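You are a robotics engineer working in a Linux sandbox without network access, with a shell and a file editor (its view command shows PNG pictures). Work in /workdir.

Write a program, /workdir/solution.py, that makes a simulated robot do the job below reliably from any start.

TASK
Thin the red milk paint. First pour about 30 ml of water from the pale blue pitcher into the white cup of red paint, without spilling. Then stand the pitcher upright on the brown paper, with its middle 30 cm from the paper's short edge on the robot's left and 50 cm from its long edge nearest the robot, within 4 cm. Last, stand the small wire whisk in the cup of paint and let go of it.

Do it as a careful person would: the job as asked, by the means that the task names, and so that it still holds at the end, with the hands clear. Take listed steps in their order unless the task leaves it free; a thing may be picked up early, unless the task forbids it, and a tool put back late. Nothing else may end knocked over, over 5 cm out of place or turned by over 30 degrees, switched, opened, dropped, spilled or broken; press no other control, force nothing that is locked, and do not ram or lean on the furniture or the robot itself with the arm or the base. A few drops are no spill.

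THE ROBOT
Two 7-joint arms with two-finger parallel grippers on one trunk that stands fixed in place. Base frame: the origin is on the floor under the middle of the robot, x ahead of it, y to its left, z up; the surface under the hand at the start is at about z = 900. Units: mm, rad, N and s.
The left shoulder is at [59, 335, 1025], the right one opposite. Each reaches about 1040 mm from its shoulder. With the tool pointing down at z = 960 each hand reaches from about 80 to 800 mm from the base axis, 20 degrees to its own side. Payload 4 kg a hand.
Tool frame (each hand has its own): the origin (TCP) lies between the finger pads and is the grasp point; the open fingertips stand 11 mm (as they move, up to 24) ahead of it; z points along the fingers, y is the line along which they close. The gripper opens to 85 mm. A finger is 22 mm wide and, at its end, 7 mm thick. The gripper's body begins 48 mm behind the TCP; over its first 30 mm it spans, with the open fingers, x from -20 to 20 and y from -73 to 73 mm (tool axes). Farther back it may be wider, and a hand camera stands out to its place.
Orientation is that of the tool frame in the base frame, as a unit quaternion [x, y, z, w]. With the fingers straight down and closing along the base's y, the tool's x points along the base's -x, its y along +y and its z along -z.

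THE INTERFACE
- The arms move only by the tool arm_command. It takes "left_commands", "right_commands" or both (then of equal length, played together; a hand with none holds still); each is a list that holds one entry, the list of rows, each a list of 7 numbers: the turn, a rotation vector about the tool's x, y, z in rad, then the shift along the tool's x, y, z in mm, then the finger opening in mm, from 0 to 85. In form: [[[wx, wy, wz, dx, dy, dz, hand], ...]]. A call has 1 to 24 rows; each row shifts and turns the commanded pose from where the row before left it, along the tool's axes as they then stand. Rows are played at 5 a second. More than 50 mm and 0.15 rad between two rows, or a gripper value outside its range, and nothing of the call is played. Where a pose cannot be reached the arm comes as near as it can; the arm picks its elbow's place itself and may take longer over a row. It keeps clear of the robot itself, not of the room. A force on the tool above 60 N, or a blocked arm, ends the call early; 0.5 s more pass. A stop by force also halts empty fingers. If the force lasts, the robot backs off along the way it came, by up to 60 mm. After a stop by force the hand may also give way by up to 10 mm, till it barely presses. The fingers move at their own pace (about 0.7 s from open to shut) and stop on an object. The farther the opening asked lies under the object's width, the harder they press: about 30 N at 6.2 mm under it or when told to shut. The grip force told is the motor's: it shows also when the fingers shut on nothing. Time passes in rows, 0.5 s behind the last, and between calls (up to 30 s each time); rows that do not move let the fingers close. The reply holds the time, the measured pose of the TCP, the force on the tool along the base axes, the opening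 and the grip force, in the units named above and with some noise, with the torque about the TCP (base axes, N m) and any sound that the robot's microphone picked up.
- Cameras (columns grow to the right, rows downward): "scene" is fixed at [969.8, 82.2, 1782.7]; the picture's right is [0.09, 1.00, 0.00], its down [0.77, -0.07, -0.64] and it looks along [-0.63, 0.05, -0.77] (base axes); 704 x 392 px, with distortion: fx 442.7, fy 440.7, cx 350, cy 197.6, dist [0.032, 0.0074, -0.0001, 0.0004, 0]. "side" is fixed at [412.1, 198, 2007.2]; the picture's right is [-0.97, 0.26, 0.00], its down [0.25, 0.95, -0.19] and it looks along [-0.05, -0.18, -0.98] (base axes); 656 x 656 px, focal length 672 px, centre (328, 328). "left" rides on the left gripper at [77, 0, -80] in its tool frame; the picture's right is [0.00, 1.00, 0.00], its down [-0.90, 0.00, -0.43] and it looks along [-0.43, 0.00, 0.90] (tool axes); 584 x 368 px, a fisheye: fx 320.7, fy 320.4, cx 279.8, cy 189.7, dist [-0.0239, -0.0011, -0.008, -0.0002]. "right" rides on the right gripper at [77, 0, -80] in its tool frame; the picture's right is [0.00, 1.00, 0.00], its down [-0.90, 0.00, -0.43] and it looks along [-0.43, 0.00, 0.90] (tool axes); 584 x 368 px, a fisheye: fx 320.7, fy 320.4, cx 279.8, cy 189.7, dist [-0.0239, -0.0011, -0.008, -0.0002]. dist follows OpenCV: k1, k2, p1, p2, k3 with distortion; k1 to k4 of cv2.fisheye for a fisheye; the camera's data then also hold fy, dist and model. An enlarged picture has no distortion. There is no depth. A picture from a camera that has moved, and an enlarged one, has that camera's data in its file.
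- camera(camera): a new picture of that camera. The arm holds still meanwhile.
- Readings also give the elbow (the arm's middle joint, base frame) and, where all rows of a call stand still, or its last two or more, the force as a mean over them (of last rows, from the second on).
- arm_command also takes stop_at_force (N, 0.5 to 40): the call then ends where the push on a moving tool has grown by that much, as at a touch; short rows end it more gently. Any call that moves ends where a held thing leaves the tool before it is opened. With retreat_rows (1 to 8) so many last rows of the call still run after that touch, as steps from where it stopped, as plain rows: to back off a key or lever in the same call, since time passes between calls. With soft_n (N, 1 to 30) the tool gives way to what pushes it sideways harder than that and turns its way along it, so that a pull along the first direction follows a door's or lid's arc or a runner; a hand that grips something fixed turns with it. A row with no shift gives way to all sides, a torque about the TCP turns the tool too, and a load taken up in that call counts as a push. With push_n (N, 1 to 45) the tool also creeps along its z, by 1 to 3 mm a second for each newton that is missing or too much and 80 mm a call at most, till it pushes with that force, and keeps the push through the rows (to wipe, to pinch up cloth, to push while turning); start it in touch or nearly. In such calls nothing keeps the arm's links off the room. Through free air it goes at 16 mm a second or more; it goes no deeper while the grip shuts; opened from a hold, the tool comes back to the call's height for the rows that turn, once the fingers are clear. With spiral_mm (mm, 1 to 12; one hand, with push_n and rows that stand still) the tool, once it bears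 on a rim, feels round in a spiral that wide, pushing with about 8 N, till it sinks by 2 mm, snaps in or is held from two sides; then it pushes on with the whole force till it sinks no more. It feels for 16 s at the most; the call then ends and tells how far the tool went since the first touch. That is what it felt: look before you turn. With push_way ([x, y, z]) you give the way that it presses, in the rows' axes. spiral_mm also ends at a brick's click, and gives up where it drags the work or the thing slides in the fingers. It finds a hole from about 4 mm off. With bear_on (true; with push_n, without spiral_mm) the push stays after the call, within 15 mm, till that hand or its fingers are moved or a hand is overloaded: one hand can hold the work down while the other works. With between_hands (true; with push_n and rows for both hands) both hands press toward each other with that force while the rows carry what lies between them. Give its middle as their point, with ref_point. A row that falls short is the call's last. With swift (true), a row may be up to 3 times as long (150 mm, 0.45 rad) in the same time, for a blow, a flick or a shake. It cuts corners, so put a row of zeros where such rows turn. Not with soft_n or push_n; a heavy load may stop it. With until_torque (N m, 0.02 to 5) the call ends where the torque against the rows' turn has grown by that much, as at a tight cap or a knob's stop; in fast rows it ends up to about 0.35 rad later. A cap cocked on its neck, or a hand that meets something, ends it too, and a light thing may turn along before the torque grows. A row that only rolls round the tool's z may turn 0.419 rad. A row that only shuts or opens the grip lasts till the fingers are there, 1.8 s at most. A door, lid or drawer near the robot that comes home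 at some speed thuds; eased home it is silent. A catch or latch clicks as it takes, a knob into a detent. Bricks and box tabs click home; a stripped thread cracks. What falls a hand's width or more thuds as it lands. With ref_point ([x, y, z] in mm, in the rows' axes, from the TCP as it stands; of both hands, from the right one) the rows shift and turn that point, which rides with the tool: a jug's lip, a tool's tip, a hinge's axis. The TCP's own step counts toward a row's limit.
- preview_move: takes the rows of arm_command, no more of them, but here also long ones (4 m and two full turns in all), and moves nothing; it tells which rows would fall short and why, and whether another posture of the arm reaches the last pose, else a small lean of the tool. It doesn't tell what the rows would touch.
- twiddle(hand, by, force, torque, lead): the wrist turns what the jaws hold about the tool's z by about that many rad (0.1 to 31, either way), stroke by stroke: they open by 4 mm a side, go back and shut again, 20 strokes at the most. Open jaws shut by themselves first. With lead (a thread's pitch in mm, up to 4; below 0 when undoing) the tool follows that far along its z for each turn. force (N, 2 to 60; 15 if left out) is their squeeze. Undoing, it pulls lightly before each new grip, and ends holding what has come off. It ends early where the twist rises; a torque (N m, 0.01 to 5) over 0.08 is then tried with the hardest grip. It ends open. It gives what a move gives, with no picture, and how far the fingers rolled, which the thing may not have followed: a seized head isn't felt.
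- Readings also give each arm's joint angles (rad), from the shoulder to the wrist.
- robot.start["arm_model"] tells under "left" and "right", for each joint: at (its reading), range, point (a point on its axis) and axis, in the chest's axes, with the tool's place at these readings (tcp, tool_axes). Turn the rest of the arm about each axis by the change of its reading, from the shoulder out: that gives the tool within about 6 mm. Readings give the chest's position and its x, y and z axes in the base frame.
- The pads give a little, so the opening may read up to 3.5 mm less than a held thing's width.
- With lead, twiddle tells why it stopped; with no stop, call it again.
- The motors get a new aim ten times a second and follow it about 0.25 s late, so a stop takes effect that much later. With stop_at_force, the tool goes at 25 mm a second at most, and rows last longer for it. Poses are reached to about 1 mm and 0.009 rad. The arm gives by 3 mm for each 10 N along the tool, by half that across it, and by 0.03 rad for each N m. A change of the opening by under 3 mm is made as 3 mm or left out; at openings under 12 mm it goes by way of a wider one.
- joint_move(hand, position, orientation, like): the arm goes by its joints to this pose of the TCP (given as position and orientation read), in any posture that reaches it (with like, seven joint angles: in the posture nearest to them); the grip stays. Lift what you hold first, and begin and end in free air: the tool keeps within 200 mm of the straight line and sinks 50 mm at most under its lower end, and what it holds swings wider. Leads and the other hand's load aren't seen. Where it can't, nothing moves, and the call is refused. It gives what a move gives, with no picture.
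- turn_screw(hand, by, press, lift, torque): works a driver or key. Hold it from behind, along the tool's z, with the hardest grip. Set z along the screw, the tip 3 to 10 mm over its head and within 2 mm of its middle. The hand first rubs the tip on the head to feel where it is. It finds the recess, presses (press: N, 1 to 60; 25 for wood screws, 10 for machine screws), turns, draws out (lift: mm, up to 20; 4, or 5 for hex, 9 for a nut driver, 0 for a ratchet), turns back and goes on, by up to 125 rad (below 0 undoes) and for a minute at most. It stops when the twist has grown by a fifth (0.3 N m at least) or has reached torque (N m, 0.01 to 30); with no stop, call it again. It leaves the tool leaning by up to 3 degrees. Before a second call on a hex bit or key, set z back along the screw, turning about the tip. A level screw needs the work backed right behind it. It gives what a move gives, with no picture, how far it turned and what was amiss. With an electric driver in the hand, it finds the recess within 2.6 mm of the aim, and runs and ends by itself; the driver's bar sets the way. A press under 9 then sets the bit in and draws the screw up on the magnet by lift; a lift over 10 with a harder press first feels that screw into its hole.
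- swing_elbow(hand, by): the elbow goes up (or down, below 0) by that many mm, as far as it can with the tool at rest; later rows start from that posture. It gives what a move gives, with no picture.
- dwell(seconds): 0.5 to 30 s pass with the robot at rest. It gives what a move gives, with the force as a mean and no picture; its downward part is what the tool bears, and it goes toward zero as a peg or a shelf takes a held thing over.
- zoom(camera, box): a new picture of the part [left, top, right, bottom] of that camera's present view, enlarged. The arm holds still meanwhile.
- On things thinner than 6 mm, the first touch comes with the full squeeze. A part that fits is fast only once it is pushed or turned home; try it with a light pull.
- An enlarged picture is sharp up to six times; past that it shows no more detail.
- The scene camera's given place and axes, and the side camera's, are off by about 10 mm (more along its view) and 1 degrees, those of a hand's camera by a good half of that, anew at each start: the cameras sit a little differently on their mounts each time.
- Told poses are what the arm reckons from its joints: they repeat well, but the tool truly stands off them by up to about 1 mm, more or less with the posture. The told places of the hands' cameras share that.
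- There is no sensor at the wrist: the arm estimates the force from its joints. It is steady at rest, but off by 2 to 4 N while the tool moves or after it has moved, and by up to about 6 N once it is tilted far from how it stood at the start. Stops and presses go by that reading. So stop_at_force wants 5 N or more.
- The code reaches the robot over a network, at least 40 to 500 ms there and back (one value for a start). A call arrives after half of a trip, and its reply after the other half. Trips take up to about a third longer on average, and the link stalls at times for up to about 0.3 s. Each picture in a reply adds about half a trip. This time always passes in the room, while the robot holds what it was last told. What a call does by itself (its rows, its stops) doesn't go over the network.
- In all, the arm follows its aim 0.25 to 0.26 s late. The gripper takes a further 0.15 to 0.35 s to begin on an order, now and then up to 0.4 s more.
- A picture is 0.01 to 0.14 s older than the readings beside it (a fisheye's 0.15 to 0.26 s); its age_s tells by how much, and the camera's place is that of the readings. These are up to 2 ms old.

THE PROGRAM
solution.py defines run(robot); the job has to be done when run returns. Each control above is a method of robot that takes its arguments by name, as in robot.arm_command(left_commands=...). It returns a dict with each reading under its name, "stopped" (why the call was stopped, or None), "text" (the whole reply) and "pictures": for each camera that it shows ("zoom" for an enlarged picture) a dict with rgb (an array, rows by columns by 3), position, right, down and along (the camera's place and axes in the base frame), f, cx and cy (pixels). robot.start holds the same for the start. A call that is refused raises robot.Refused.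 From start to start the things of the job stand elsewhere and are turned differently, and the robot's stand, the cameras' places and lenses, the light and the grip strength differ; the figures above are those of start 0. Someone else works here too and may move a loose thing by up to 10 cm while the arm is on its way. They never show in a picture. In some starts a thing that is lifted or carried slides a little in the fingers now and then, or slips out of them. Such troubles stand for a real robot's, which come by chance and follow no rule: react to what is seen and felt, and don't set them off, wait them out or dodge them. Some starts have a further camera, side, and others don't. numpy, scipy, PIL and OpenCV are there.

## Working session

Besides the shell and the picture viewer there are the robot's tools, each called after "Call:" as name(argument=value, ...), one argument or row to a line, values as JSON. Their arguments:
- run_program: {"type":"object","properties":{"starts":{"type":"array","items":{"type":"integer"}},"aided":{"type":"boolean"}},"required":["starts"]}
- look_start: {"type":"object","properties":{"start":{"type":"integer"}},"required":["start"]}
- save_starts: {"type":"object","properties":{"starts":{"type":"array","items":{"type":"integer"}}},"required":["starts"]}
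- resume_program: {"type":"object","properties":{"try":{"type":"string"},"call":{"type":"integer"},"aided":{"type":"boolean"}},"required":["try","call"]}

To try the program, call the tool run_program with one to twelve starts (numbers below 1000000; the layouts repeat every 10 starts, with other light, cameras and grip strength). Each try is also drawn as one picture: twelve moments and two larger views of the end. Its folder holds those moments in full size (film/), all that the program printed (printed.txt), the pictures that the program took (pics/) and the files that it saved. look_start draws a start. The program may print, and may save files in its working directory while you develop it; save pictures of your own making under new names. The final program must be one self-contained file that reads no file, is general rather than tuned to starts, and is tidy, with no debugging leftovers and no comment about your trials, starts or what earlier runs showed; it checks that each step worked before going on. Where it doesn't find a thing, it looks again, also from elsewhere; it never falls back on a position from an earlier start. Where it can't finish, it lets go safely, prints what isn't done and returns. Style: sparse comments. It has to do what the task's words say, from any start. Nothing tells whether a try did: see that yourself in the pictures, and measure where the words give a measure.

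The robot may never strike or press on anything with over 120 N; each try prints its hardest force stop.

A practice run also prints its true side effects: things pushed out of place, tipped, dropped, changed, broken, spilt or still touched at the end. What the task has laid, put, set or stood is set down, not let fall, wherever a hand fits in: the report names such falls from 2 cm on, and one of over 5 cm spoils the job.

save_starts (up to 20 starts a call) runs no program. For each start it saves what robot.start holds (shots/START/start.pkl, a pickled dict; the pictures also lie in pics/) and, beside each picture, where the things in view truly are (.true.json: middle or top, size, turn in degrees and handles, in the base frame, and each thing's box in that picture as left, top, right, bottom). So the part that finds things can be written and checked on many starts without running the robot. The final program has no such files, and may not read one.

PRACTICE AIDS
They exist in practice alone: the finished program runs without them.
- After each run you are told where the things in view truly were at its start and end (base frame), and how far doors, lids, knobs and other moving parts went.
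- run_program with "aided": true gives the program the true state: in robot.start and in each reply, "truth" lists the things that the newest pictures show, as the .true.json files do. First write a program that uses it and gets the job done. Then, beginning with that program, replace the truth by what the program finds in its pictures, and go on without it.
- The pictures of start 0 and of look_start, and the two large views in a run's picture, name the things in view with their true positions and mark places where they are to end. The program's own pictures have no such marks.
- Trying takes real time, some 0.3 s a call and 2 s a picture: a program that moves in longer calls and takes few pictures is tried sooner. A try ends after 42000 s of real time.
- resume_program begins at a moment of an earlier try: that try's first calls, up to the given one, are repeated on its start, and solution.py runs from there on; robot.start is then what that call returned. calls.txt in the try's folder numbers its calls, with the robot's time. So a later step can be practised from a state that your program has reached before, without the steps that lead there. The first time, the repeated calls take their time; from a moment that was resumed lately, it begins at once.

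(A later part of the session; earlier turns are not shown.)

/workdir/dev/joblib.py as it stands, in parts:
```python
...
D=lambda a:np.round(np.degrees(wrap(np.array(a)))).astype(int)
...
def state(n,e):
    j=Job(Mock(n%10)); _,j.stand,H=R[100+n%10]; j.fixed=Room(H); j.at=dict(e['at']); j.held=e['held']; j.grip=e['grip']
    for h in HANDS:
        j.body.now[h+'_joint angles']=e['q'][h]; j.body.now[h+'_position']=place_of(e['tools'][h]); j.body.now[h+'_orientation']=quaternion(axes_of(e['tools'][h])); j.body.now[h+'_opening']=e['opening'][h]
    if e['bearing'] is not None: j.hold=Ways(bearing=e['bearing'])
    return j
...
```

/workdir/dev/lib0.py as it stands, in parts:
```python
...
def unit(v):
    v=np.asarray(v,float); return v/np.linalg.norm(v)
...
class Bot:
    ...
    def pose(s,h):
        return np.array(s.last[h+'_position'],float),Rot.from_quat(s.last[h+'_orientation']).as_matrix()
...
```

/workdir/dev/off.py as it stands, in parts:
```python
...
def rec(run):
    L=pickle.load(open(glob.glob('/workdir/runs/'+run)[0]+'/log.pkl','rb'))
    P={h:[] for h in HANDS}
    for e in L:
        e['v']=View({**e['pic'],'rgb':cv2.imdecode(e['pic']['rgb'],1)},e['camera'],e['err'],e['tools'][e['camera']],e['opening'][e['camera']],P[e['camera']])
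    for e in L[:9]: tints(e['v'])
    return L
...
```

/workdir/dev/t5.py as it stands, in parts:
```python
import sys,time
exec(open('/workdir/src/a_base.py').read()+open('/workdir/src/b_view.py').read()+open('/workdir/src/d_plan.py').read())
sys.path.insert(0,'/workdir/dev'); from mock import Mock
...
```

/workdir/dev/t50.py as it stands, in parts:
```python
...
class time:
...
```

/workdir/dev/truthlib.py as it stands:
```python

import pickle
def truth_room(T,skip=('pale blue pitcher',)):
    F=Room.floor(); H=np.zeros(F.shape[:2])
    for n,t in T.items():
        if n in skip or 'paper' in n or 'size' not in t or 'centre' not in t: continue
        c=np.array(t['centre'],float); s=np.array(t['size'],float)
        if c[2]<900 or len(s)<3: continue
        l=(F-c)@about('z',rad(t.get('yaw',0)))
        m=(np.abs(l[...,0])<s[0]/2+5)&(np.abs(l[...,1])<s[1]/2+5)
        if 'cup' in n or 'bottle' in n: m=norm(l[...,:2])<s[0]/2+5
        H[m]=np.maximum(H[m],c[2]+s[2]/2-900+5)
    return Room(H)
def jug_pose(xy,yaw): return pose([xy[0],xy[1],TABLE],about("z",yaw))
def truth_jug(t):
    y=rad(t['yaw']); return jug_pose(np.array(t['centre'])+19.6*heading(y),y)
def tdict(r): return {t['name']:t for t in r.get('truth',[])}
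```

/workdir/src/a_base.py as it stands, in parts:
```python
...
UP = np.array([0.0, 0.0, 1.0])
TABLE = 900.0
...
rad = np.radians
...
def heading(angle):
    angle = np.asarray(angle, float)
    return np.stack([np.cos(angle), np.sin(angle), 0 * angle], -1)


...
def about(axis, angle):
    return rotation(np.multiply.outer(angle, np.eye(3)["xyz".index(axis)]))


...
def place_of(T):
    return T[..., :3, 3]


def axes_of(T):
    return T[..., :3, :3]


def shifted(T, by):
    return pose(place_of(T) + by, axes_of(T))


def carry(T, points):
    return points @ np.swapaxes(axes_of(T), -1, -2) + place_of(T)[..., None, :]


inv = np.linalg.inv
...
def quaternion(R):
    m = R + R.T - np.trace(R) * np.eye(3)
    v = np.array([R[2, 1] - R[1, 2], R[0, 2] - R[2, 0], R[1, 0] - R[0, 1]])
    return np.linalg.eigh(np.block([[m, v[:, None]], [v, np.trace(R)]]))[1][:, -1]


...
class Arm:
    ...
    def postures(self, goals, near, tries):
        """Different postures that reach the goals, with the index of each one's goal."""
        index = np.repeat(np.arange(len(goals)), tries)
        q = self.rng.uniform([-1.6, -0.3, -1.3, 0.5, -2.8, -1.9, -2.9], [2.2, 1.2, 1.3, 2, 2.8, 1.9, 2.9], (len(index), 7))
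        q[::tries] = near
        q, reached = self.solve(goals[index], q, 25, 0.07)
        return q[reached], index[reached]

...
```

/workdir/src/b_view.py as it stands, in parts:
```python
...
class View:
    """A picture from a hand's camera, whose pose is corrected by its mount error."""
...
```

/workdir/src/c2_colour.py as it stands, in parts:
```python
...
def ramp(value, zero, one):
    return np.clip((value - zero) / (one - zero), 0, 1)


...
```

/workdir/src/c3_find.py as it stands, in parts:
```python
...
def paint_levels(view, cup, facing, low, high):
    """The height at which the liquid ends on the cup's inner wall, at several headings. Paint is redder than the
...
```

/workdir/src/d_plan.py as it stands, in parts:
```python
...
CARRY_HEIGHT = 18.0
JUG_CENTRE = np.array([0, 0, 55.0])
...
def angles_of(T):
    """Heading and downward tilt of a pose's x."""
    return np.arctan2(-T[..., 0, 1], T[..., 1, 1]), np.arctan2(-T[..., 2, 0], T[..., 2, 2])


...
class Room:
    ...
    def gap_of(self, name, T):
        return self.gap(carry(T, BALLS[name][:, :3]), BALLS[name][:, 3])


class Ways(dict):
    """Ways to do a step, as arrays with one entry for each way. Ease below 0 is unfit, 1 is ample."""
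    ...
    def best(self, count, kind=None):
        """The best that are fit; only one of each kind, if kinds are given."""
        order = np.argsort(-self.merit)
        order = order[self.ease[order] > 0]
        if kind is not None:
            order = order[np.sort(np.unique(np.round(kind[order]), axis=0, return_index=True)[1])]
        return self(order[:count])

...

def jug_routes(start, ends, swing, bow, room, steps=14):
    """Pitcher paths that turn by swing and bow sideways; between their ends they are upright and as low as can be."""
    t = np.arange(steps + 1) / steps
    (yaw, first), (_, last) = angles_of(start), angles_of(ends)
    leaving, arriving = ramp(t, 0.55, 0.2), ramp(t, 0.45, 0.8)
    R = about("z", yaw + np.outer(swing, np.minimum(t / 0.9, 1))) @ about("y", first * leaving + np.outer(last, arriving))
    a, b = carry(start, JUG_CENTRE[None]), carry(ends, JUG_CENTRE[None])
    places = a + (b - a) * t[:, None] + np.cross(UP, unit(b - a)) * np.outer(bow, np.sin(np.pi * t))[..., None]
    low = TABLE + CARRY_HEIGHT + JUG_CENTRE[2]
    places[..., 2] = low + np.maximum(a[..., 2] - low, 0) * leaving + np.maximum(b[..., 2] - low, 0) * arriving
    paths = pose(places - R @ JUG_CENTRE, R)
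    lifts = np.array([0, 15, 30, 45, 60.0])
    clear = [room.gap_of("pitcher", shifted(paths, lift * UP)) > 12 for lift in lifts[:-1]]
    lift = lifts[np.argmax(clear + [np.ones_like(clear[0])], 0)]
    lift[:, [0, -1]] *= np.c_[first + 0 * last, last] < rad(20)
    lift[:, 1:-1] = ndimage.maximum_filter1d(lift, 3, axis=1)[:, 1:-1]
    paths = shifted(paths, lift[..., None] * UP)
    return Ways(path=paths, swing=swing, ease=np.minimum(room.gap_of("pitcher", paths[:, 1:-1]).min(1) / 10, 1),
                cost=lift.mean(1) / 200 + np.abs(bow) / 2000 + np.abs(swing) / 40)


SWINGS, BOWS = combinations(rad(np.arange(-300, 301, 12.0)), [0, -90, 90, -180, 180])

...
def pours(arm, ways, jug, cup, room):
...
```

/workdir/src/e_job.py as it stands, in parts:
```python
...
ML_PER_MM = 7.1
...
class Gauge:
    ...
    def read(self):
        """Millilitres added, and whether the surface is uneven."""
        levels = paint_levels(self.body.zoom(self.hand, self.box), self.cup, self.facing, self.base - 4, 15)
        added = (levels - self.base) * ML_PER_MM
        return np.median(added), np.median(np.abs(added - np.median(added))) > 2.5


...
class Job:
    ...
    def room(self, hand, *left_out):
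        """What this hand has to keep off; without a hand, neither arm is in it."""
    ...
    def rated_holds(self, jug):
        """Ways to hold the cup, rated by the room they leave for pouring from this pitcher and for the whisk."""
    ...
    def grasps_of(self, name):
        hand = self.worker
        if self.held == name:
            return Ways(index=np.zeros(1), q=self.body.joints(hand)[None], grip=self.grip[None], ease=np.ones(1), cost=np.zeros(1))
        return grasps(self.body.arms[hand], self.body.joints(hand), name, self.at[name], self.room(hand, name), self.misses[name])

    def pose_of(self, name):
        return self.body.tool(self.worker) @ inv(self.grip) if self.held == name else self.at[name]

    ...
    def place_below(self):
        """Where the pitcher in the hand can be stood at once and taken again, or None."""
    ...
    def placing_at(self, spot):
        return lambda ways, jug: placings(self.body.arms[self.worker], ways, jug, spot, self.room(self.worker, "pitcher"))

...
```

```bash
cd /workdir && for f in $(grep -l "left the tool" runs/*/out.txt); do echo "== $f"; grep -E "grip |way |left the tool|again|Stopped|search |set down" $f | grep -B2 -A2 "left the tool" | cut -c1-135; done
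```

```text
== runs/026_start54/out.txt
stopped in row 7 (left hand): the held thing left the tool; the commanded pose is now the measured one
away 106.9 cup [494.0, -143.0, 938.0] 0 154.0 F [ 2.9  4.  -1.9] 85.1 jug 0 whisk [315.0, 0.0, 912.0] 4
== runs/028_start0/out.txt
140.2 way pitcher {'swing': 1.68, 'ease': 0.99, 'cost': 0.23} open 58.9
144.6 grip 1 err [0.3 1.2 0.6] yaw 1.2 tilt 21.9/21 share 0.85 turn [ 16.   -4.2 -11.1] open 58.3 z 90
148.1 STOP arm_command stopped in row 7 (left hand): the held thing left the tool; the commanded pose is now the measured o
171.2 search pitcher err [ 0.3 -0.3  0. ] yaw 0.4 tilt 0.0/0
Trying again: the pitcher is not in the hand.
== runs/029_start108/out.txt
 96.6 grip 1 err [-0.6 -1.8 -0.3] yaw -0.1 tilt 2.7/2 sh [84 85 82 79 83] turn [-3.8 -1.2  2.4] open 59.3 z 15
101.2 grip 1 err [-0.4 -2.  -0.6] yaw -0.4 tilt 0.5/1 sh [85 86 85 79 83] turn [-3.7 -1.4  2.3] open 59.3 z 16
104.3 STOP arm_command stopped in row 8 (left hand): the held thing left the tool; the commanded pose i
125.6 search pitcher err [-0.4 -0.4  0. ] yaw 1.2 tilt 0.0/0
Trying again: the pitcher is not in the hand.
== runs/030_start114/out.txt
304.4 way pitcher {'swing': 0.0, 'ease': 1.0, 'cost': 0.19} open 58.5
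308.8 grip err [-0.3  0.8  1.6] yaw 0.0 tilt 20.8/21 sh [81 80 80 81 82 76] turn [-0.  -0.  -6.8] mm 10.0 open 57.5 z 74
312.3 STOP arm_command stopped in row 8 (left hand): the held thing left the tool; the commanded pose i
344.5 search pitcher err [-1.2 -1.2  0. ] yaw 0.3 tilt 0.0/0
Trying again: the pitcher is not in the hand.
== runs/032_start102/out.txt
STOP arm_command stopped in row 1 (left hand): the held thing left the tool; the commanded pose i
== runs/032_start92/out.txt
STOP arm_command stopped in row 1 (left hand): the held thing left the tool; the commanded pose i
== runs/033_start102/out.txt
STOP arm_command stopped in row 1 (left hand): the held thing left the tool; the commanded pose i
== runs/033_start12/out.txt
STOP arm_command stopped in row 1 (left hand): the held thing left the tool; the commanded pose i
117.5 [18/3.4] away -9.2~0.2 [544.0, -187.0, 960.0]
== runs/033_start42/out.txt
STOP arm_command stopped in row 1 (left hand): the held thing left the tool; the commanded pose i
113.9 [14/2.8] away -10.0~0.2 [546.0, -190.0, 961.0]
== runs/034_start124/out.txt
156.8 grip  sh [79 79 79 79 79 80] turn [-3.5  3.  -5.5] mm 12.9 open 58.4 z 45
160.5 grip  sh [78 78 78 77 78 77] turn [-6.3 -3.6 -5.6] mm 18.4 open 58.4 z 6
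163.6 STOP arm_command stopped in row 8 (left hand): the held thing left the tool; the commanded pose i
187.9 search pitcher 
Trying again: the pitcher is not in the hand.
== runs/035_start130/out.txt
156.5 grip  sh [80 80 80 79 80 74] turn [0.6 0.1 0.4] mm 3.5 open 58.9 z 18
165.1 set down dz -3.1
192.3 STOP arm_command stopped in row 1 (left hand): the held thing left the tool; the commanded pose i
193.9 way whisk {'handle': 30, 'roll': 25, 'ease': 0.26, 'cost': 0.03} open 9.9
== runs/035_start136/out.txt
209.8 grip  sh [82 83 83 84 82 81] turn [ 0.9 -1.7  0.6] mm 3.3 open 59.7 z 18
217.7 set down dz 1.6
236.0 STOP arm_command stopped in row 2 (left hand): the held thing left the tool; the commanded pose i
239.2 way whisk {'handle': -165, 'roll': -25, 'ease': 0.27, 'cost': 0.03} open 9.9
== runs/036_start201/out.txt
154.8 grip err [-0.5 -1.   0.8] yaw -0.6 tilt 27.7/28 sh [82 83 81 83 80 69] turn [ 0.1  0.2 -3.3] mm 6.6 open 58.9 z 55
159.2 grip err [ 0.4 -0.   1.2] yaw 0.0 tilt 38.6/39 sh [83 83 82 83 82 72] turn [-0.1 -0.2 -3.1] mm 6.2 open 58.9 z 78
284.8 STOP arm_command stopped in row 6 (left hand): the held thing left the tool; the commanded pose i
Stopped: did not find the pitcher. Not done: pour the water; stand the pitcher on its place; stand the whisk in the cup.
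== runs/038_start148/out.txt
211.2 way pitcher {'swing': 0.63, 'ease': 1.0, 'cost': 0.21} open 58.8
215.0 grip  sh [79 78 79 75 72 77] turn [ 7.7 -2.2 -7.8] mm 8.8 open 58.4 z 89
218.4 STOP arm_command stopped in row 9 (left hand): the held thing left the tool; the commanded pose i
258.8 search pitcher 
Trying again: the pitcher is not in the hand.
== runs/040_start150/out.txt
162.6 way pitcher {'swing': -0.63, 'ease': 0.67, 'cost': 0.19} open 58.0
165.7 grip  sh [88 87 88 87 84 72] turn [ 0.8 -1.5  5.5] mm 13.0 open 58.0 z 73
168.2 STOP arm_command stopped in row 5 (left hand): the held thing left the tool; the commanded pose i
Stopped: did not find the pitcher. Not done: stand the pitcher on its place; stand the whisk in the cup.
221.2 REFUSED joint_move it found no way there; nothing moved
== runs/040_start153/out.txt
256.7 grip  sh [79 78 76 78 74 82] turn [ 0.5 -1.1 -0.4] mm 0.5 open 59.1 z 18
263.4 set down dz 1.3
287.5 STOP arm_command stopped in row 1 (left hand): the held thing left the tool; the commanded pose i
289.1 way whisk {'handle': -165, 'roll': -25, 'ease': 0.27, 'cost': 0.03} open 9.9
```

```bash
cd /workdir && cat > dev/t60.py <<'E'
exec(open('/workdir/dev/joblib.py').read())
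L=rec('040_start150')
ims=[]
for e in L:
    if e['tag']=='see_grip':
        T=e['tools']['left']@inv(e['grip']); print(round(e['time'],1),place_of(T).round(),D(angles_of(T)))
        ims.append(cv2.imdecode(e['pic']['rgb'],1)[...,::-1])
cv2.imwrite('/workdir/dev/m.png',np.concatenate(ims[-2:],1))
e=[e for e in L if e['tag']=='see_grip'][-1]
j=state(150,e); print(j.place_below())
E
python3 dev/t60.py
```

```text
114.1 [626. 265. 920.] [98  1]
119.2 [579.  97. 963.] [132   0]
123.8 [559. -78. 974.] [165  28]
127.4 [ 532. -210.  977.] [-177   38]
165.7 [498. -76. 979.] [168  21]
[[ -0.98  -0.2    0.   482.28]
 [  0.2   -0.98   0.   -93.24]
 [  0.     0.     1.   900.  ]
 [  0.     0.     0.     1.  ]]
```

```bash
cd /workdir && cat > dev/t61.py <<'E'
import glob,re,numpy as np,os
rows=[]
for d in sorted(glob.glob('/workdir/runs/0[2-4]*')):
    f=d+'/out.txt'
    if not os.path.exists(f): continue
    t=open(f).read()
    g=re.findall(r'([\d.]+) gauge tilt ([\d.]+) ml (-?[\d.]+)(~?)',t)
    b=re.findall(r'base ([\d.]+)',t); p=re.findall(r'press (-?\d+) (\d+)',t); y=re.findall(r"way pitcher \{'yaw': (-?\d+)",t)
    if len(g)<6 or not b: continue
    ti=np.array([float(x[1]) for x in g]); ml=np.array([float(x[2]) for x in g]); tm=np.array([float(x[0]) for x in g]); un=np.array([x[3]=='~' for x in g])
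    k=np.argmax(np.r_[np.diff(ti)<-3,True])+1
    ti,ml,un,tm=ti[:k],ml[:k],un[:k],tm[:k]
    z=np.median(ml[:2]); i=np.argmax(np.abs(ml-z)>2.4)
    if i==0: continue
    rows.append((round(ml[i:i+3].min()-z,1),os.path.basename(d),b[0],ti[i],round(ti[i]-ti[i-1],1),round(tm[i]-tm[i-1],1),int(un.sum()),p[-1] if p else '',y[-1] if y else ''))
for r in sorted(rows): print(*r)
E
python3 dev/t61.py
```

```text
-14.2 040_start153 42.3 61.9 0.8 1.0 3 ('-50', '16') -4
-12.1 040_start150 42.0 64.4 1.1 1.2 3 ('-90', '16') -177
-11.3 038_start144 41.2 67.5 1.0 1.6 1 ('-120', '8') 172
-11.0 038_start146 42.2 64.9 1.1 1.3 3 ('-50', '16') 4
-10.2 038_start142 41.5 63.0 1.0 0.9 1 ('-120', '8') -152
-10.1 038_start141 42.5 63.4 1.3 1.0 3 ('-110', '8') 173
-9.6 038_start143 41.3 65.6 1.3 1.4 2 ('-60', '8') -6
-9.4 040_start151 43.7 63.0 0.6 0.9 5 ('-70', '8') -163
-9.2 040_start156 40.9 64.3 0.7 1.5 5 ('-50', '16') 3
-9.0 034_start129 42.1 68.3 2.3 1.3 0 ('-80', '16') -145
-8.7 038_start147 41.3 62.2 1.0 1.2 4 ('-40', '8') 22
-7.6 034_start121 41.2 62.2 2.1 1.7 0 ('-80', '16') -164
-6.2 034_start127 42.3 64.0 2.1 1.1 0 ('-40', '8') 45
-5.7 040_start152 42.0 65.5 1.0 1.0 0 ('-120', '8') -165
-5.3 040_start154 41.2 65.5 1.3 1.1 0 ('-110', '8') 172
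-5.1 038_start148 41.8 63.2 1.0 1.1 1 ('-70', '8') 9
-5.1 040_start155 41.9 65.4 1.1 1.9 0 ('-90', '8') -177
-4.8 034_start120 42.3 68.6 1.9 1.1 0 ('-90', '8') -177
-4.3 040_start157 42.2 66.6 1.2 1.1 0 ('-40', '8') 34
-3.9 036_start212 40.1 64.4 0.8 1.0 0 ('-120', '8') -164
-3.9 036_start218 43.8 61.9 0.4 0.9 0 ('-80', '8') 14
-3.7 035_start134 40.4 67.3 1.4 1.7 0 ('-120', '8') 172
-3.7 036_start201 40.9 66.3 1.5 1.7 0 ('-100', '16') 173
-3.7 036_start222 40.6 64.0 0.9 1.2 0 ('-120', '8') -164
-3.7 040_start159 42.2 64.2 1.2 1.5 1 ('-120', '8') -157
-3.6 036_start229 41.5 61.7 1.3 1.5 0 ('-120', '8') 179
-3.4 035_start138 41.5 61.7 1.5 1.5 0 ('-80', '8') 13
-3.2 034_start126 41.7 66.4 1.9 1.8 0 ('-50', '16') 3
-3.2 036_start200 41.3 69.4 0.6 1.0 0 ('-90', '8') -177
-3.2 038_start145 43.0 64.4 1.4 1.1 0 ('-90', '8') -177
-3.0 035_start132 40.8 68.6 1.3 0.9 0 ('-120', '8') -165
-3.0 036_start228 41.4 61.2 1.1 1.8 0 ('-80', '8') 14
-2.8 034_start124 41.5 70.7 2.2 1.3 0 ('-110', '16') 160
-2.8 035_start130 42.4 65.8 1.4 1.1 0 ('-90', '8') -177
-2.8 035_start135 42.9 67.7 1.7 1.1 0 ('-90', '8') -178
-2.8 035_start137 42.7 69.2 1.8 1.4 0 ('-40', '8') 45
-2.8 036_start214 41.5 59.9 1.2 1.5 0 ('-110', '8') -176
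-2.6 035_start131 41.5 67.4 1.6 1.1 0 ('-110', '8') 172
-2.6 036_start211 41.3 66.8 0.9 1.2 0 ('-110', '8') 173
-0.8 035_start139 39.5 65.0 1.6 1.1 0 ('-120', '8') 155
-0.7 034_start122 41.3 64.5 2.2 2.1 0 ('-120', '8') -153
4.0 036_start208 42.2 62.5 0.9 1.2 0 ('-80', '8') 14
4.1 036_start202 41.5 68.3 0.5 0.9 0 ('-120', '8') -164
4.5 036_start221 41.6 67.0 1.2 1.3 0 ('-110', '8') 172
4.8 034_start123 42.4 66.8 2.5 2.3 0 ('-60', '8') -4
5.0 040_start158 42.0 68.7 1.4 1.3 0 ('-80', '8') 13
5.5 035_start136 42.2 71.9 1.1 0.9 0 ('-50', '16') 3
10.0 034_start125 41.4 66.5 1.9 1.6 0 ('-100', '8') 171
15.2 034_start128 41.8 68.7 2.4 1.4 0 ('-80', '8') 13
```

```bash
cd /workdir && for s in 4 5 6; do echo "-- $s"; sed -n '/^class Gauge/,/^class Job/p' old/src$s/e_job.py | grep -A12 "def read" ; done | head -70; cat dev/t43.py | head -40; ls -d runs/03[4-9]* | cut -c6-8 | uniq -c
```

```text
-- 4
    def read(self):
        """Millilitres, and whether the edge is calm enough to trust."""
        rise = paint_levels(self.body.zoom(self.hand, self.box), self.cup, self.facing, self.base - 4, 17) - self.base
        middle = np.median(rise)
        return middle * ML_PER_MM, middle > -0.6 and np.median(np.abs(rise - middle)) < 0.9


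class Job:
-- 5
    def read(self):
        """Millilitres added, and millilitres a second."""
        rise = paint_levels(self.body.zoom(self.hand, self.box), self.cup, self.facing, self.base - 4, 15) - self.base
        now, added = self.body.now["time"], max(np.median(rise) * ML_PER_MM, -ML_UNSEEN)
        then, earlier = [reading for reading in self.readings if reading[0] < now - 0.9][-1]
        self.readings.append((now, added))
        return added, np.clip((added - earlier) / (now - then), 0, 10)


class Job:
-- 6
    def read(self):
        """Millilitres added, and millilitres a second."""
        rise = paint_levels(self.body.zoom(self.hand, self.box), self.cup, self.facing, self.base - 4, 15) - self.base
        now, added = self.body.now["time"], max(np.median(rise) * ML_PER_MM, -ML_UNSEEN)
        then, earlier = [reading for reading in self.readings if reading[0] < now - 0.9][-1]
        self.readings.append((now, added))
        return added, np.clip((added - earlier) / (now - then), 0, 10)


class Job:
exec(open('/workdir/dev/off.py').read())
import json,re
def amounts(run):
    d='/workdir/runs/'+run; J=json.load(open(d+'/pics/000_scene.json')); fs=sorted(glob.glob(d+'/film/*.png'))
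    F=[cv2.GaussianBlur(cv2.imread(f)[...,::-1].astype(np.float32),(0,0),1.) for f in fs]
    v=View({**J,'rgb':F[0]},'scene',np.zeros(6),np.eye(4),0,[])
    L=pickle.load(open(d+'/log.pkl','rb')); cup=place_of(L[-1]['at']['cup'])[:2]
    r=np.arange(0,600,4.)+2; P=np.r_[cup,TABLE]+r[:,None,None]*heading(rad(np.arange(0,360,2.))); px=v.project(P)
    ok=(px>2).all(-1)&(px<v.size-2).all(-1)&(P[...,0]>185)&(P[...,0]<875)&(P[...,1]<300)
    A=np.log(v.sample(F[0],px)+5); ref=np.median(A[ok&(r[:,None]<300)],0); ok&=(np.abs((A-ref)[...,0]-(A-ref)[...,2])<.1)&(np.abs(A-ref)[...,1]<.4)
    out=[]; txt=open(d+'/out.txt').read(); g=[float(l.split()[0]) for l in txt.splitlines() if ' gauge ' in l]; w=[float(l.split()[0]) for l in txt.splitlines() if 'way whisk' in l]
    if not g or not w: return
    for f,im in list(zip(fs,F))[1:]:
        t=int(re.search(r'_(\d+)s',f.split('/')[-1]).group(1))
        if t<g[-1]: continue
        dd=np.log(v.sample(im,px)+5)-A; m=ok&(np.abs(dd[...,1]-np.median(dd[...,1][ok]))<.3); e=dd[...,0]-dd[...,1]
        prof=np.array([np.median(e[i][m[i]]) if m[i].sum()>8 else np.nan for i in range(len(r))]); good=~np.isnan(prof)&(r>70); prof=np.interp(r,r[good],prof[good]); prof-=np.median(prof[r>480])
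        prof[np.abs(prof)<.006]=0; out.append('%s%.1f'%('W' if t>w[-1]+6 else '',(prof*2*np.pi*r*4)[r<480].sum()/3000))
    print(run[-3:],*out)
for run in sorted(sum([glob.glob('/workdir/runs/'+g+'*') for g in sys.argv[1].split(',')],[])): amounts(run.split('/')[-1])
     10 034
     10 035
     12 036
     10 037
     10 038
      8 039
```

```bash
cd /workdir && cat dev/off.py | head -30; cat > dev/t62.py <<'E'
exec(open('/workdir/dev/joblib.py').read())
import os
from multiprocessing import Pool
def one(run):
    try: L=rec(run)
    except Exception as e: return None
    G=[e for e in L if e['tag'] in('read','__init__') and e['pic'].get('model') is None]
    if len(G)<6: return None
    def vw(e):
        h=e['camera']; return View({**e['pic'],'rgb':cv2.imdecode(e['pic']['rgb'],1)},h,e['err'],e['tools'][h],e['opening'][h],[])
    cup=G[0]['at']['cup']; facing=G[0]['bearing']+np.pi+rad(np.arange(-45,46,9.))
    v=vw(G[0]); rough=np.median(paint_levels(v,cup,facing,np.full(len(facing),22.),40)); base=paint_levels(v,cup,facing,np.full(len(facing),rough-5),10)
    out=[]
    for e in G[1:]:
        if e['held']!='pitcher': break
        a=(paint_levels(vw(e),cup,facing,base-4,15)-base)*ML_PER_MM; m=np.median(a)
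        t=np.degrees(angles_of(e['tools']['left']@inv(e['grip']))[1])
        if out and t<out[-1][1]-3: break
        out.append((e['time'],t,m,np.median(np.abs(a-m))))
    return run,np.array(out),np.median(base)
runs=[os.path.basename(d) for d in sorted(glob.glob('/workdir/runs/03[4-68]*')+glob.glob('/workdir/runs/04*'))]
with Pool(8) as p: R_=[r for r in p.map(one,runs) if r]
pickle.dump(R_,open('/workdir/dev/churn.pkl','wb'))
for run,o,b in R_:
    z=np.median(o[:2,2]); i=np.argmax(np.abs(o[:,2]-z)>2.4)
    print(run[:3],run[9:],'b%.1f'%b,'tilt %.1f'%o[i,1],'min %5.1f'%(o[:,2].min()-z),'unev %d'%(o[:,3]>2.5).sum(),' '.join('%.0f'%x for x in o[max(i-1,0):i+5,2]-z))
E
python3 dev/t62.py
```

```text
import pickle,sys,time,glob
for f in sorted(glob.glob('/workdir/src/[a-d]*.py')): exec(compile(open(f).read(),f,'exec'))
def load(n):
    V,T,S=pickle.load(open(f'/workdir/runs/013_start{n}/survey.pkl','rb'))
    err={h:np.zeros(6) for h in HANDS}
    P={h:[] for h in HANDS}
    return [View(p,h,err[h],t,o,P[h]) for h,p,t,o in V],T,S,err
def mont(ims,cols,name='m.png',s=1):
    ims=[np.clip(i,0,255).astype(np.uint8) for i in ims]; ims=[np.dstack([i]*3) if i.ndim==2 else i for i in ims]
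    H=max(i.shape[0] for i in ims); W=max(i.shape[1] for i in ims); ims=[np.pad(i,((0,H-i.shape[0]),(0,W-i.shape[1]),(0,0))) for i in ims]
    while len(ims)%cols: ims.append(ims[0]*0)
    im=np.vstack([np.hstack(ims[i:i+cols]) for i in range(0,len(ims),cols)])[...,::-1]
    cv2.imwrite('/workdir/dev/'+name,cv2.resize(im,None,fx=s,fy=s,interpolation=cv2.INTER_AREA))
def cal(n):
    V,T,S,err=load(n); E=pickle.load(open('/workdir/dev/errs.pkl','rb'))[n]
    for h in HANDS: err[h][:]=E[h]
    return V,T,S
exec(open('/workdir/dev/truthlib.py').read())
def rec(run):
    L=pickle.load(open(glob.glob('/workdir/runs/'+run)[0]+'/log.pkl','rb'))
    P={h:[] for h in HANDS}
    for e in L:
        e['v']=View({**e['pic'],'rgb':cv2.imdecode(e['pic']['rgb'],1)},e['camera'],e['err'],e['tools'][e['camera']],e['opening'][e['camera']],P[e['camera']])
    for e in L[:9]: tints(e['v'])
    return L
def label(im,t):
    im=np.ascontiguousarray(np.clip(im,0,255).astype(np.uint8)); cv2.putText(im,t,(4,22),0,.7,(255,255,0),2); return im
def draw(im,v,T,shape,col=(255,0,0)):
    pts,_=outline(v,T,shape)
    for p in v.project(carry(T,pts)).clip(-9,2000): cv2.circle(im,tuple(p.astype(int)),1,col,-1)
034 120 b42.3 tilt 68.6 min  -5.0 unev 0 -1 -5 -2 4 21 26
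034 121 b41.2 tilt 62.2 min  -7.8 unev 2 0 -8 -4 1 13 25
034 122 b41.2 tilt 64.5 min  -9.9 unev 3 0 -10 -1 11 33 43
034 123 b42.4 tilt 66.8 min  -0.2 unev 0 2 6 20 28 38
034 124 b41.5 tilt 70.7 min  -2.7 unev 2 1 -3 3 19 26 33
034 125 b41.4 tilt 66.5 min  -1.4 unev 0 -1 11 23 28 41
034 126 b41.7 tilt 66.4 min  -4.3 unev 0 0 -4 7 18 23 35
034 127 b42.4 tilt 64.0 min  -9.4 unev 2 1 -9 -7 7 15
034 128 b41.8 tilt 66.3 min  -0.2 unev 0 1 3 17 39
034 129 b42.1 tilt 68.3 min  -9.1 unev 0 1 -9 1 -2 10 31
035 130 b42.4 tilt 65.8 min  -4.4 unev 0 -1 -4 -2 3 24
035 131 b41.5 tilt 67.4 min -10.6 unev 2 -1 -11 1 -1 42
035 132 b40.8 tilt 68.6 min  -7.8 unev 4 0 -8 12 -4 22
035 134 b40.4 tilt 67.3 min  -5.0 unev 0 -1 -5 2 11 16 19
035 135 b42.9 tilt 67.7 min  -2.8 unev 0 -2 -3 1 22
035 136 b42.2 tilt 71.9 min  -0.9 unev 13 1 8 6 9 1 13
035 137 b42.7 tilt 69.2 min  -2.8 unev 0 -0 -3 4 10 11 12
035 138 b41.5 tilt 61.7 min -12.8 unev 1 0 -11 -13 -5 7 26
035 139 b39.5 tilt 65.0 min  -0.7 unev 9 1 6 7 -1 8 11
036 200 b41.3 tilt 69.4 min  -3.4 unev 0 -0 -3 -2 2 7 15
036 201 b40.9 tilt 66.3 min  -9.9 unev 0 -0 -10 -4 -3 7 21
036 202 b41.5 tilt 57.1 min  -5.9 unev 0 4 -4 4 4 4
036 208 b42.2 tilt 59.8 min  -5.0 unev 0 -0 -5 -4 -0 4 14
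036 211 b41.3 tilt 66.8 min -11.7 unev 4 0 -11 -12 -11 3 8
036 212 b40.1 tilt 64.4 min  -6.6 unev 0 -1 -7 -6 -1 1 10
036 214 b41.5 tilt 59.9 min  -9.4 unev 0 -0 -9 -1 -1 -1 -1
036 218 b43.8 tilt 61.9 min  -9.1 unev 1 -1 -9 -1 -2 -5 -2
036 221 b41.6 tilt 67.0 min  -0.5 unev 0 -1 4 11 25
036 222 b40.6 tilt 64.0 min  -3.9 unev 0 -1 -4 -2 0 7 16
036 228 b41.4 tilt 61.2 min -10.6 unev 0 0 -11 -5 -1 11 27
036 229 b41.5 tilt 61.7 min  -9.4 unev 4 -0 -8 -9 8 7 29
038 141 b42.5 tilt 63.4 min -10.1 unev 3 0 -10 -6 -5 -8 13
038 142 b41.5 tilt 63.0 min -10.1 unev 1 0 -10 -4 -4 -1 2
038 143 b41.3 tilt 65.6 min  -9.6 unev 2 -0 -4 -10 5 27
038 144 b41.2 tilt 67.5 min -11.4 unev 1 0 -11 -2 7 12 19
038 145 b43.0 tilt 64.4 min  -3.2 unev 0 1 -3 -3 1 8 16
038 146 b42.2 tilt 64.9 min -11.0 unev 3 0 -11 -9 7 21
038 147 b41.3 tilt 62.2 min  -8.7 unev 4 0 -9 -8 7 7 6
038 148 b41.8 tilt 63.2 min  -5.1 unev 1 -1 -5 -3 -4 3 15
040 150 b42.0 tilt 64.4 min -12.1 unev 3 0 -10 -12 -11 12 18
040 151 b43.7 tilt 63.0 min  -9.4 unev 5 1 -9 3 -3 7 24
040 152 b42.0 tilt 65.5 min  -5.7 unev 0 -1 -6 -4 2 6 16
040 153 b42.3 tilt 61.9 min -14.2 unev 3 -1 -14 -11 -11 7 15
040 154 b41.2 tilt 65.5 min  -5.3 unev 0 0 -5 -5 5 9 15
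040 155 b41.9 tilt 65.4 min  -5.1 unev 0 -1 -5 -1 6 15 26
040 156 b40.9 tilt 64.3 min  -9.2 unev 5 -1 -9 -4 5 6 14
040 157 b42.2 tilt 66.6 min  -4.3 unev 0 0 -4 -4 4 9 15
040 158 b42.0 tilt 68.7 min  -1.4 unev 0 -1 5 18
040 159 b42.2 tilt 64.2 min  -3.7 unev 1 -1 -4 -2 2 10 14
```

```bash
cd /workdir && ls runs/040_start156; grep -l -r "spil" runs/*/*.txt runs/*/*.json 2>/dev/null | head; nproc; python3 dev/t43.py 040
```

```text
calls.txt
film
film.png
log.pkl
out.txt
pics
printed.txt
solution.py
2
151 1.9 W2.4 W3.8
152 0.0 0.2 W0.9 W0.9
153 -1.8 1.5 W4.9
154 0.2 0.3 W1.7 W2.4
155 -0.1 W0.0 W0.7
156 -2.0 -0.3 W5.9
157 -0.4 W2.2 W2.4
158 -0.2 0.0 W1.5
159 -0.1 W0.0 W2.0
```

```bash
cd /workdir && cat dev/mock.py | head -60; for f in dev/t5[1-9].py; do echo "## $f: $(wc -l < $f)"; head -c 300 $f | tail -c 240; echo; done | head -80
```

```text
import pickle,glob,json,numpy as np
class Mock:
    class Refused(Exception): pass
    def __init__(s,n):
        s.start=pickle.load(open(f'/workdir/shots/{n}/start.pkl','rb')); T={}
        for f in glob.glob(f'/workdir/shots/{n}/pics/*.true.json'):
            for t in json.load(open(f))['things']: T[t['name']]=t
        s.start['truth']=list(T.values()); s.T=T
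    def camera(s,camera): return {'truth':s.start['truth'],'pictures':s.start['pictures']}
    def joint_move(s,hand,position,orientation,like): return {'stopped':None,hand+'_position':position,hand+'_orientation':orientation,hand+'_joint angles':like}
## dev/t51.py: 18
.replace(" or k in('122','131','132','138','127') or (k,n) in(('211',0),('211',1),('229',0))"," or n or k[:2]=='12'"); exec(src)
th0=np.arange(52,80,.05); TH=np.tile(th0,5); PACE=np.repeat(np.linspace(-.4,.4,5),len(th0))
S=[]
for k,n,T,A,r 
## dev/t52.py: 13
exec(src)
T2=np.tile(TH,2); P2=np.tile(PACE,2); CH=np.repeat([0,1],len(TH))
def est(p,show=False,q=.5):
    uns,spr,odds,early,thr,g=p; E=[]
    for k,r,m,F,fin in S:
        m=np.tile(m,2); F=np.tile(F,2); kind=(r[:,3,None]>T2-early)*(1+CH
## dev/t53.py: 19
133')
for i,e in enumerate(L): 
    if i>8: print(i,e['tag'],e['time'],e['camera'],e['held'],end=' | ')
e=[e for e in L if e['tag']=='confirm' and e['camera']=='left'][-1]; e['at']=L[-1]['at']
j=state(133,e); print(); print({k:(place_of(T).
## dev/t54.py: 10
133'); e=[e for e in L if e['tag']=='confirm' and e['camera']=='left'][-1]; j=state(133,e); arm=j.body.arms['left']; room=Room(0.)
import multiprocessing as mp
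def row(a):
    x,y=a; o=[]
    for yaw in range(-180,180,30):
        g=grasps(
## dev/t55.py: 9
)[0])
side, lean = combinations([1, -1], rad([0, -13, 13, -19, 19])); grips=np.array(list(map(jug_grip, side, lean)))
for x,y,yaw in [(640,200,0),(720,200,0),(720,200,-30),(720,400,30),(800,200,180),(800,200,-60),(800,200,60),(720,30,180),(
## dev/t56.py: 14
9):
    L=rec('038_start%d'%n); e=L[-1]; j=state(n,e); arm=j.body.arms['left']; j.taken=[x for x in L if x['tag']=='see_grip'][0]['grip']
    j.body.paper_tints=None; j.body.look=lambda h:e['v']; j.see_grip()
    now=j.pose_of('pitcher'); T
## dev/t57.py: 11
148'); e=L[-1]; j=state(148,e); arm=j.body.arms['left']
print({k:(place_of(T).round(),D(angles_of(T)[0])) for k,T in j.at.items()})
T=j.at['whisk']; room=j.room('left','whisk'); g=j.grasps_of('whisk'); print(len(g.ease),g.top)
g0=grasps(arm
## dev/t58.py: 14
essing as mp
def one(n):
    L=rec('038_start%d'%n); e=[e for e in L if e['tag']=='read'][-1]; j=state(n,e); j.held=None; j.at['pitcher']=pose(j.stand); arm=j.body.arms['left']; W=L[12]['at']['whisk']; o=[]
    for d,a in [(0,0)]+[(100,a) f
## dev/t59.py: 11
5,100,180),(143,70,180),(146,100,225),(148,100,315)]:
    L=rec('038_start%d'%n); e=[e for e in L if e['tag']=='read'][-1]; j=state(n,e); j.held=None; j.at['pitcher']=pose(j.stand); arm=j.body.arms['left']; T=shifted(L[12]['at']['whisk'],d*
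```

```bash
cd /workdir && cat > dev/t63.py <<'E'
exec(open('/workdir/dev/joblib.py').read())
import multiprocessing as mp
def one(n):
    L=rec('040_start%d'%n); k=[i for i,e in enumerate(L) if e['tag']=='__init__'][0]
    e0=[e for e in L if e['tag']=='confirm'][0]; j=state(n,e0); j.hold=None
    t=time.time(); h=j.rated_holds(j.at['pitcher']); s='%d holds %5.2f (%.0fs)'%(n,h.top,time.time()-t)
    e=[e for e in L[:k] if e['tag']=='see_grip'][-4]; j=state(n,e); arm=j.body.arms['left']
    now=shifted(j.at['pitcher'],18*UP)
    w=pours(arm,j.grasps_of('pitcher'),now,j.at['cup'],j.room('left','pitcher','cup'))
    s+=' | pour %5.2f'%w.top
    if w.top<-1: return s
    w=w.best(1)(0); s+=' yaw %4d ease %.2f z %s'%(D(w.yaw),w.ease,' '.join('%d'%z for z in place_of(w.path[:15])[:,2]-TABLE))
    i=int(sys.argv[1]); q=w.postures[i]; T=w.path[i]@j.grip
    j.body.now['left_joint angles']=q; j.body.now['left_position']=place_of(T); j.body.now['left_orientation']=quaternion(axes_of(T))
    p=j.placing_at(j.stand+8*unit((arm.shoulder-j.stand)*[1,1,0]))(j.grasps_of('pitcher'),j.pose_of('pitcher'))
    s+='\n        place %5.2f'%p.top
    if p.top>-1: p=p.best(1)(0); s+=' ease %.2f z %s'%(p.ease,' '.join('%d'%z for z in place_of(p.path[:15])[:,2]-TABLE))
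    return s
with mp.Pool(2) as p: print(*p.map(one,range(150,160)),sep='\n')
E
time python3 dev/t63.py 14
```

```text
150 holds  0.29 (6s) | pour  0.74 yaw -178 ease 0.74 z 18 18 18 33 33 63 63 69 65 77 75 73 76 76 76
        place  0.67 ease 0.72 z 76 76 76 73 60 77 80 69 63 63 63 63 63 48 18
151 holds  0.43 (6s) | pour  0.73 yaw -164 ease 0.65 z 18 18 18 18 18 33 33 39 50 62 60 73 76 76 76
        place  0.79 ease 1.00 z 76 91 91 88 90 92 80 69 63 63 63 63 63 48 33
152 holds  0.43 (5s) | pour  0.91 yaw -165 ease 1.00 z 18 33 33 33 33 18 18 24 35 47 60 73 76 76 76
        place  0.82 ease 0.76 z 76 76 76 73 60 47 35 24 33 33 33 33 33 33 33
153 holds -0.27 (4s) | pour  0.71 yaw   -4 ease 0.73 z 18 18 18 33 48 63 63 69 80 92 90 103 106 106 76
        place  0.64 ease 0.73 z 76 91 91 88 75 92 80 69 63 63 63 63 63 48 18
154 holds  0.20 (6s) | pour  0.94 yaw  171 ease 1.00 z 18 18 33 33 33 48 48 54 65 47 60 73 76 76 76
        place  0.78 ease 1.00 z 76 91 106 118 105 92 80 69 63 63 63 63 63 33 18
155 holds  0.15 (5s) | pour  0.89 yaw -177 ease 0.81 z 18 18 18 18 18 18 18 24 35 47 60 73 76 76 76
        place  0.96 ease 1.00 z 76 76 76 73 60 47 35 39 33 33 33 33 33 33 18
156 holds  0.07 (3s) | pour  0.82 yaw    3 ease 0.92 z 18 18 18 33 63 63 63 69 65 77 90 103 106 106 76
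        place  0.76 ease 0.91 z 76 91 91 88 75 77 65 69 63 63 63 63 63 48 18
157 holds -0.17 (4s) | pour  0.61 yaw   34 ease 0.71 z 18 18 18 48 63 63 63 69 95 107 120 133 136 136 76
        place -2.00
158 holds -0.65 (4s) | pour  0.60 yaw   13 ease 0.70 z 18 18 33 63 63 63 63 69 80 92 105 118 121 106 76
        place  0.77 ease 1.00 z 76 136 136 133 120 107 80 69 63 63 63 63 63 48 18
159 holds  0.45 (5s) | pour  0.94 yaw -157 ease 1.00 z 18 18 18 18 18 33 33 39 50 47 60 73 76 76 76
        place  0.98 ease 1.00 z 76 76 76 73 60 47 35 24 18 18 18 18 18 18 18
real	0m35.130s
user	0m58.643s
sys	0m1.509s
```

```bash
cd /workdir && python3 - <<'E'
p='src/d_plan.py'; s=open(p).read()
a=s.index("def jug_routes"); b=s.index("SWINGS, BOWS =")
new='''def jug_routes(start, ends, swing, bow, room, steps=14, tipping=4):
    """Pitcher paths that turn by swing and bow sideways, upright and as low as can be. A tilt at either end is made on the spot."""
    k = np.arange(steps + 1)
    (yaw, first), (_, last) = angles_of(start), angles_of(ends[0])
    tilted = np.array([first, last]) > rad(20)
    leaving, arriving = ramp(k, tipping, 0), ramp(k, steps - tipping, steps)
    t = ramp(k, tipping * tilted[0], steps - tipping * tilted[1])
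    R = about("z", yaw + np.outer(swing, t)) @ about("y", first * leaving + last * arriving)
    a, b = (carry(T, JUG_CENTRE[None]) for T in (start, ends))
    low = (TABLE + CARRY_HEIGHT + JUG_CENTRE[2]) * UP
    a_low = a * [1, 1, 0] + low - 12 * tilted[0] * heading(yaw)
    b_low = b * [1, 1, 0] + low - 12 * tilted[1] * heading(yaw + swing)[:, None]
    places = a_low + (b_low - a_low) * t[:, None] + np.cross(UP, unit(b_low - a_low)) * np.outer(bow, np.sin(np.pi * t))[..., None]
    places += (a - a_low) * leaving[:, None] + (b - b_low) * arriving[:, None]
    places[..., 2] = np.maximum(places[..., 2], low[2])
    paths = pose(places - R @ JUG_CENTRE, R)
    lifts = np.array([0, 15, 30, 45, 60.0])
    clear = [room.gap_of("pitcher", shifted(paths, lift * UP)) > 12 for lift in lifts[:-1]]
    lift = lifts[np.argmax(clear + [np.ones_like(clear[0])], 0)]
    lift[:, [0, -1]] *= ~tilted
    lift[:, 1:-1] = ndimage.maximum_filter1d(lift, 3, axis=1)[:, 1:-1]
    paths = shifted(paths, lift[..., None] * UP)
    return Ways(path=paths, swing=swing, ease=np.minimum(room.gap_of("pitcher", paths[:, 1:-1]).min(1) / 10, 1),
                cost=lift.mean(1) / LIFTW + np.abs(bow) / 2000 + np.abs(swing) / 40)


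LIFTW = 100
'''
s=s[:a]+new+s[b:]
open(p,'w').write(s)
E
python3 dev/t63.py 10
```

```text
150 holds -0.17 (4s) | pour -2.00
151 holds  0.16 (4s) | pour  0.24 yaw -140 ease 0.17 z 18 18 18 18 33 33 33 48 48 48 33 45 44 59 76
        place  0.64 ease 0.62 z 32 44 40 36 33 33 33 33 33 33 33 33 33 33 33
152 holds  0.20 (4s) | pour  0.62 yaw -141 ease 0.47 z 18 18 18 18 18 18 18 18 18 18 18 30 44 59 76
        place  0.66 ease 0.64 z 18 33 33 33 33 33 33 33 33 33 33 33 33 33 33
153 holds -1.24 (3s) | pour -2.00
154 holds  0.03 (4s) | pour -2.00
155 holds -0.42 (4s) | pour  0.82 yaw -165 ease 0.70 z 18 18 18 18 18 18 18 18 18 18 18 30 44 59 76
        place  0.91 ease 1.00 z 18 18 18 18 18 18 33 33 33 33 33 33 33 33 18
156 holds -2.00 (2s) | pour -2.00
157 holds -0.47 (3s) | pour -2.00
158 holds -0.82 (3s) | pour  0.32 yaw    1 ease 0.49 z 18 18 63 63 63 63 63 78 78 78 78 30 44 59 76
        place  0.33 ease 0.55 z 77 77 62 62 63 63 63 63 63 63 63 63 63 63 18
159 holds  0.39 (4s) | pour  0.53 yaw -145 ease 0.38 z 18 18 18 18 18 18 18 18 18 18 18 30 44 59 76
        place  0.60 ease 0.37 z 18 18 18 18 18 18 18 18 18 18 18 18 18 18 18
```

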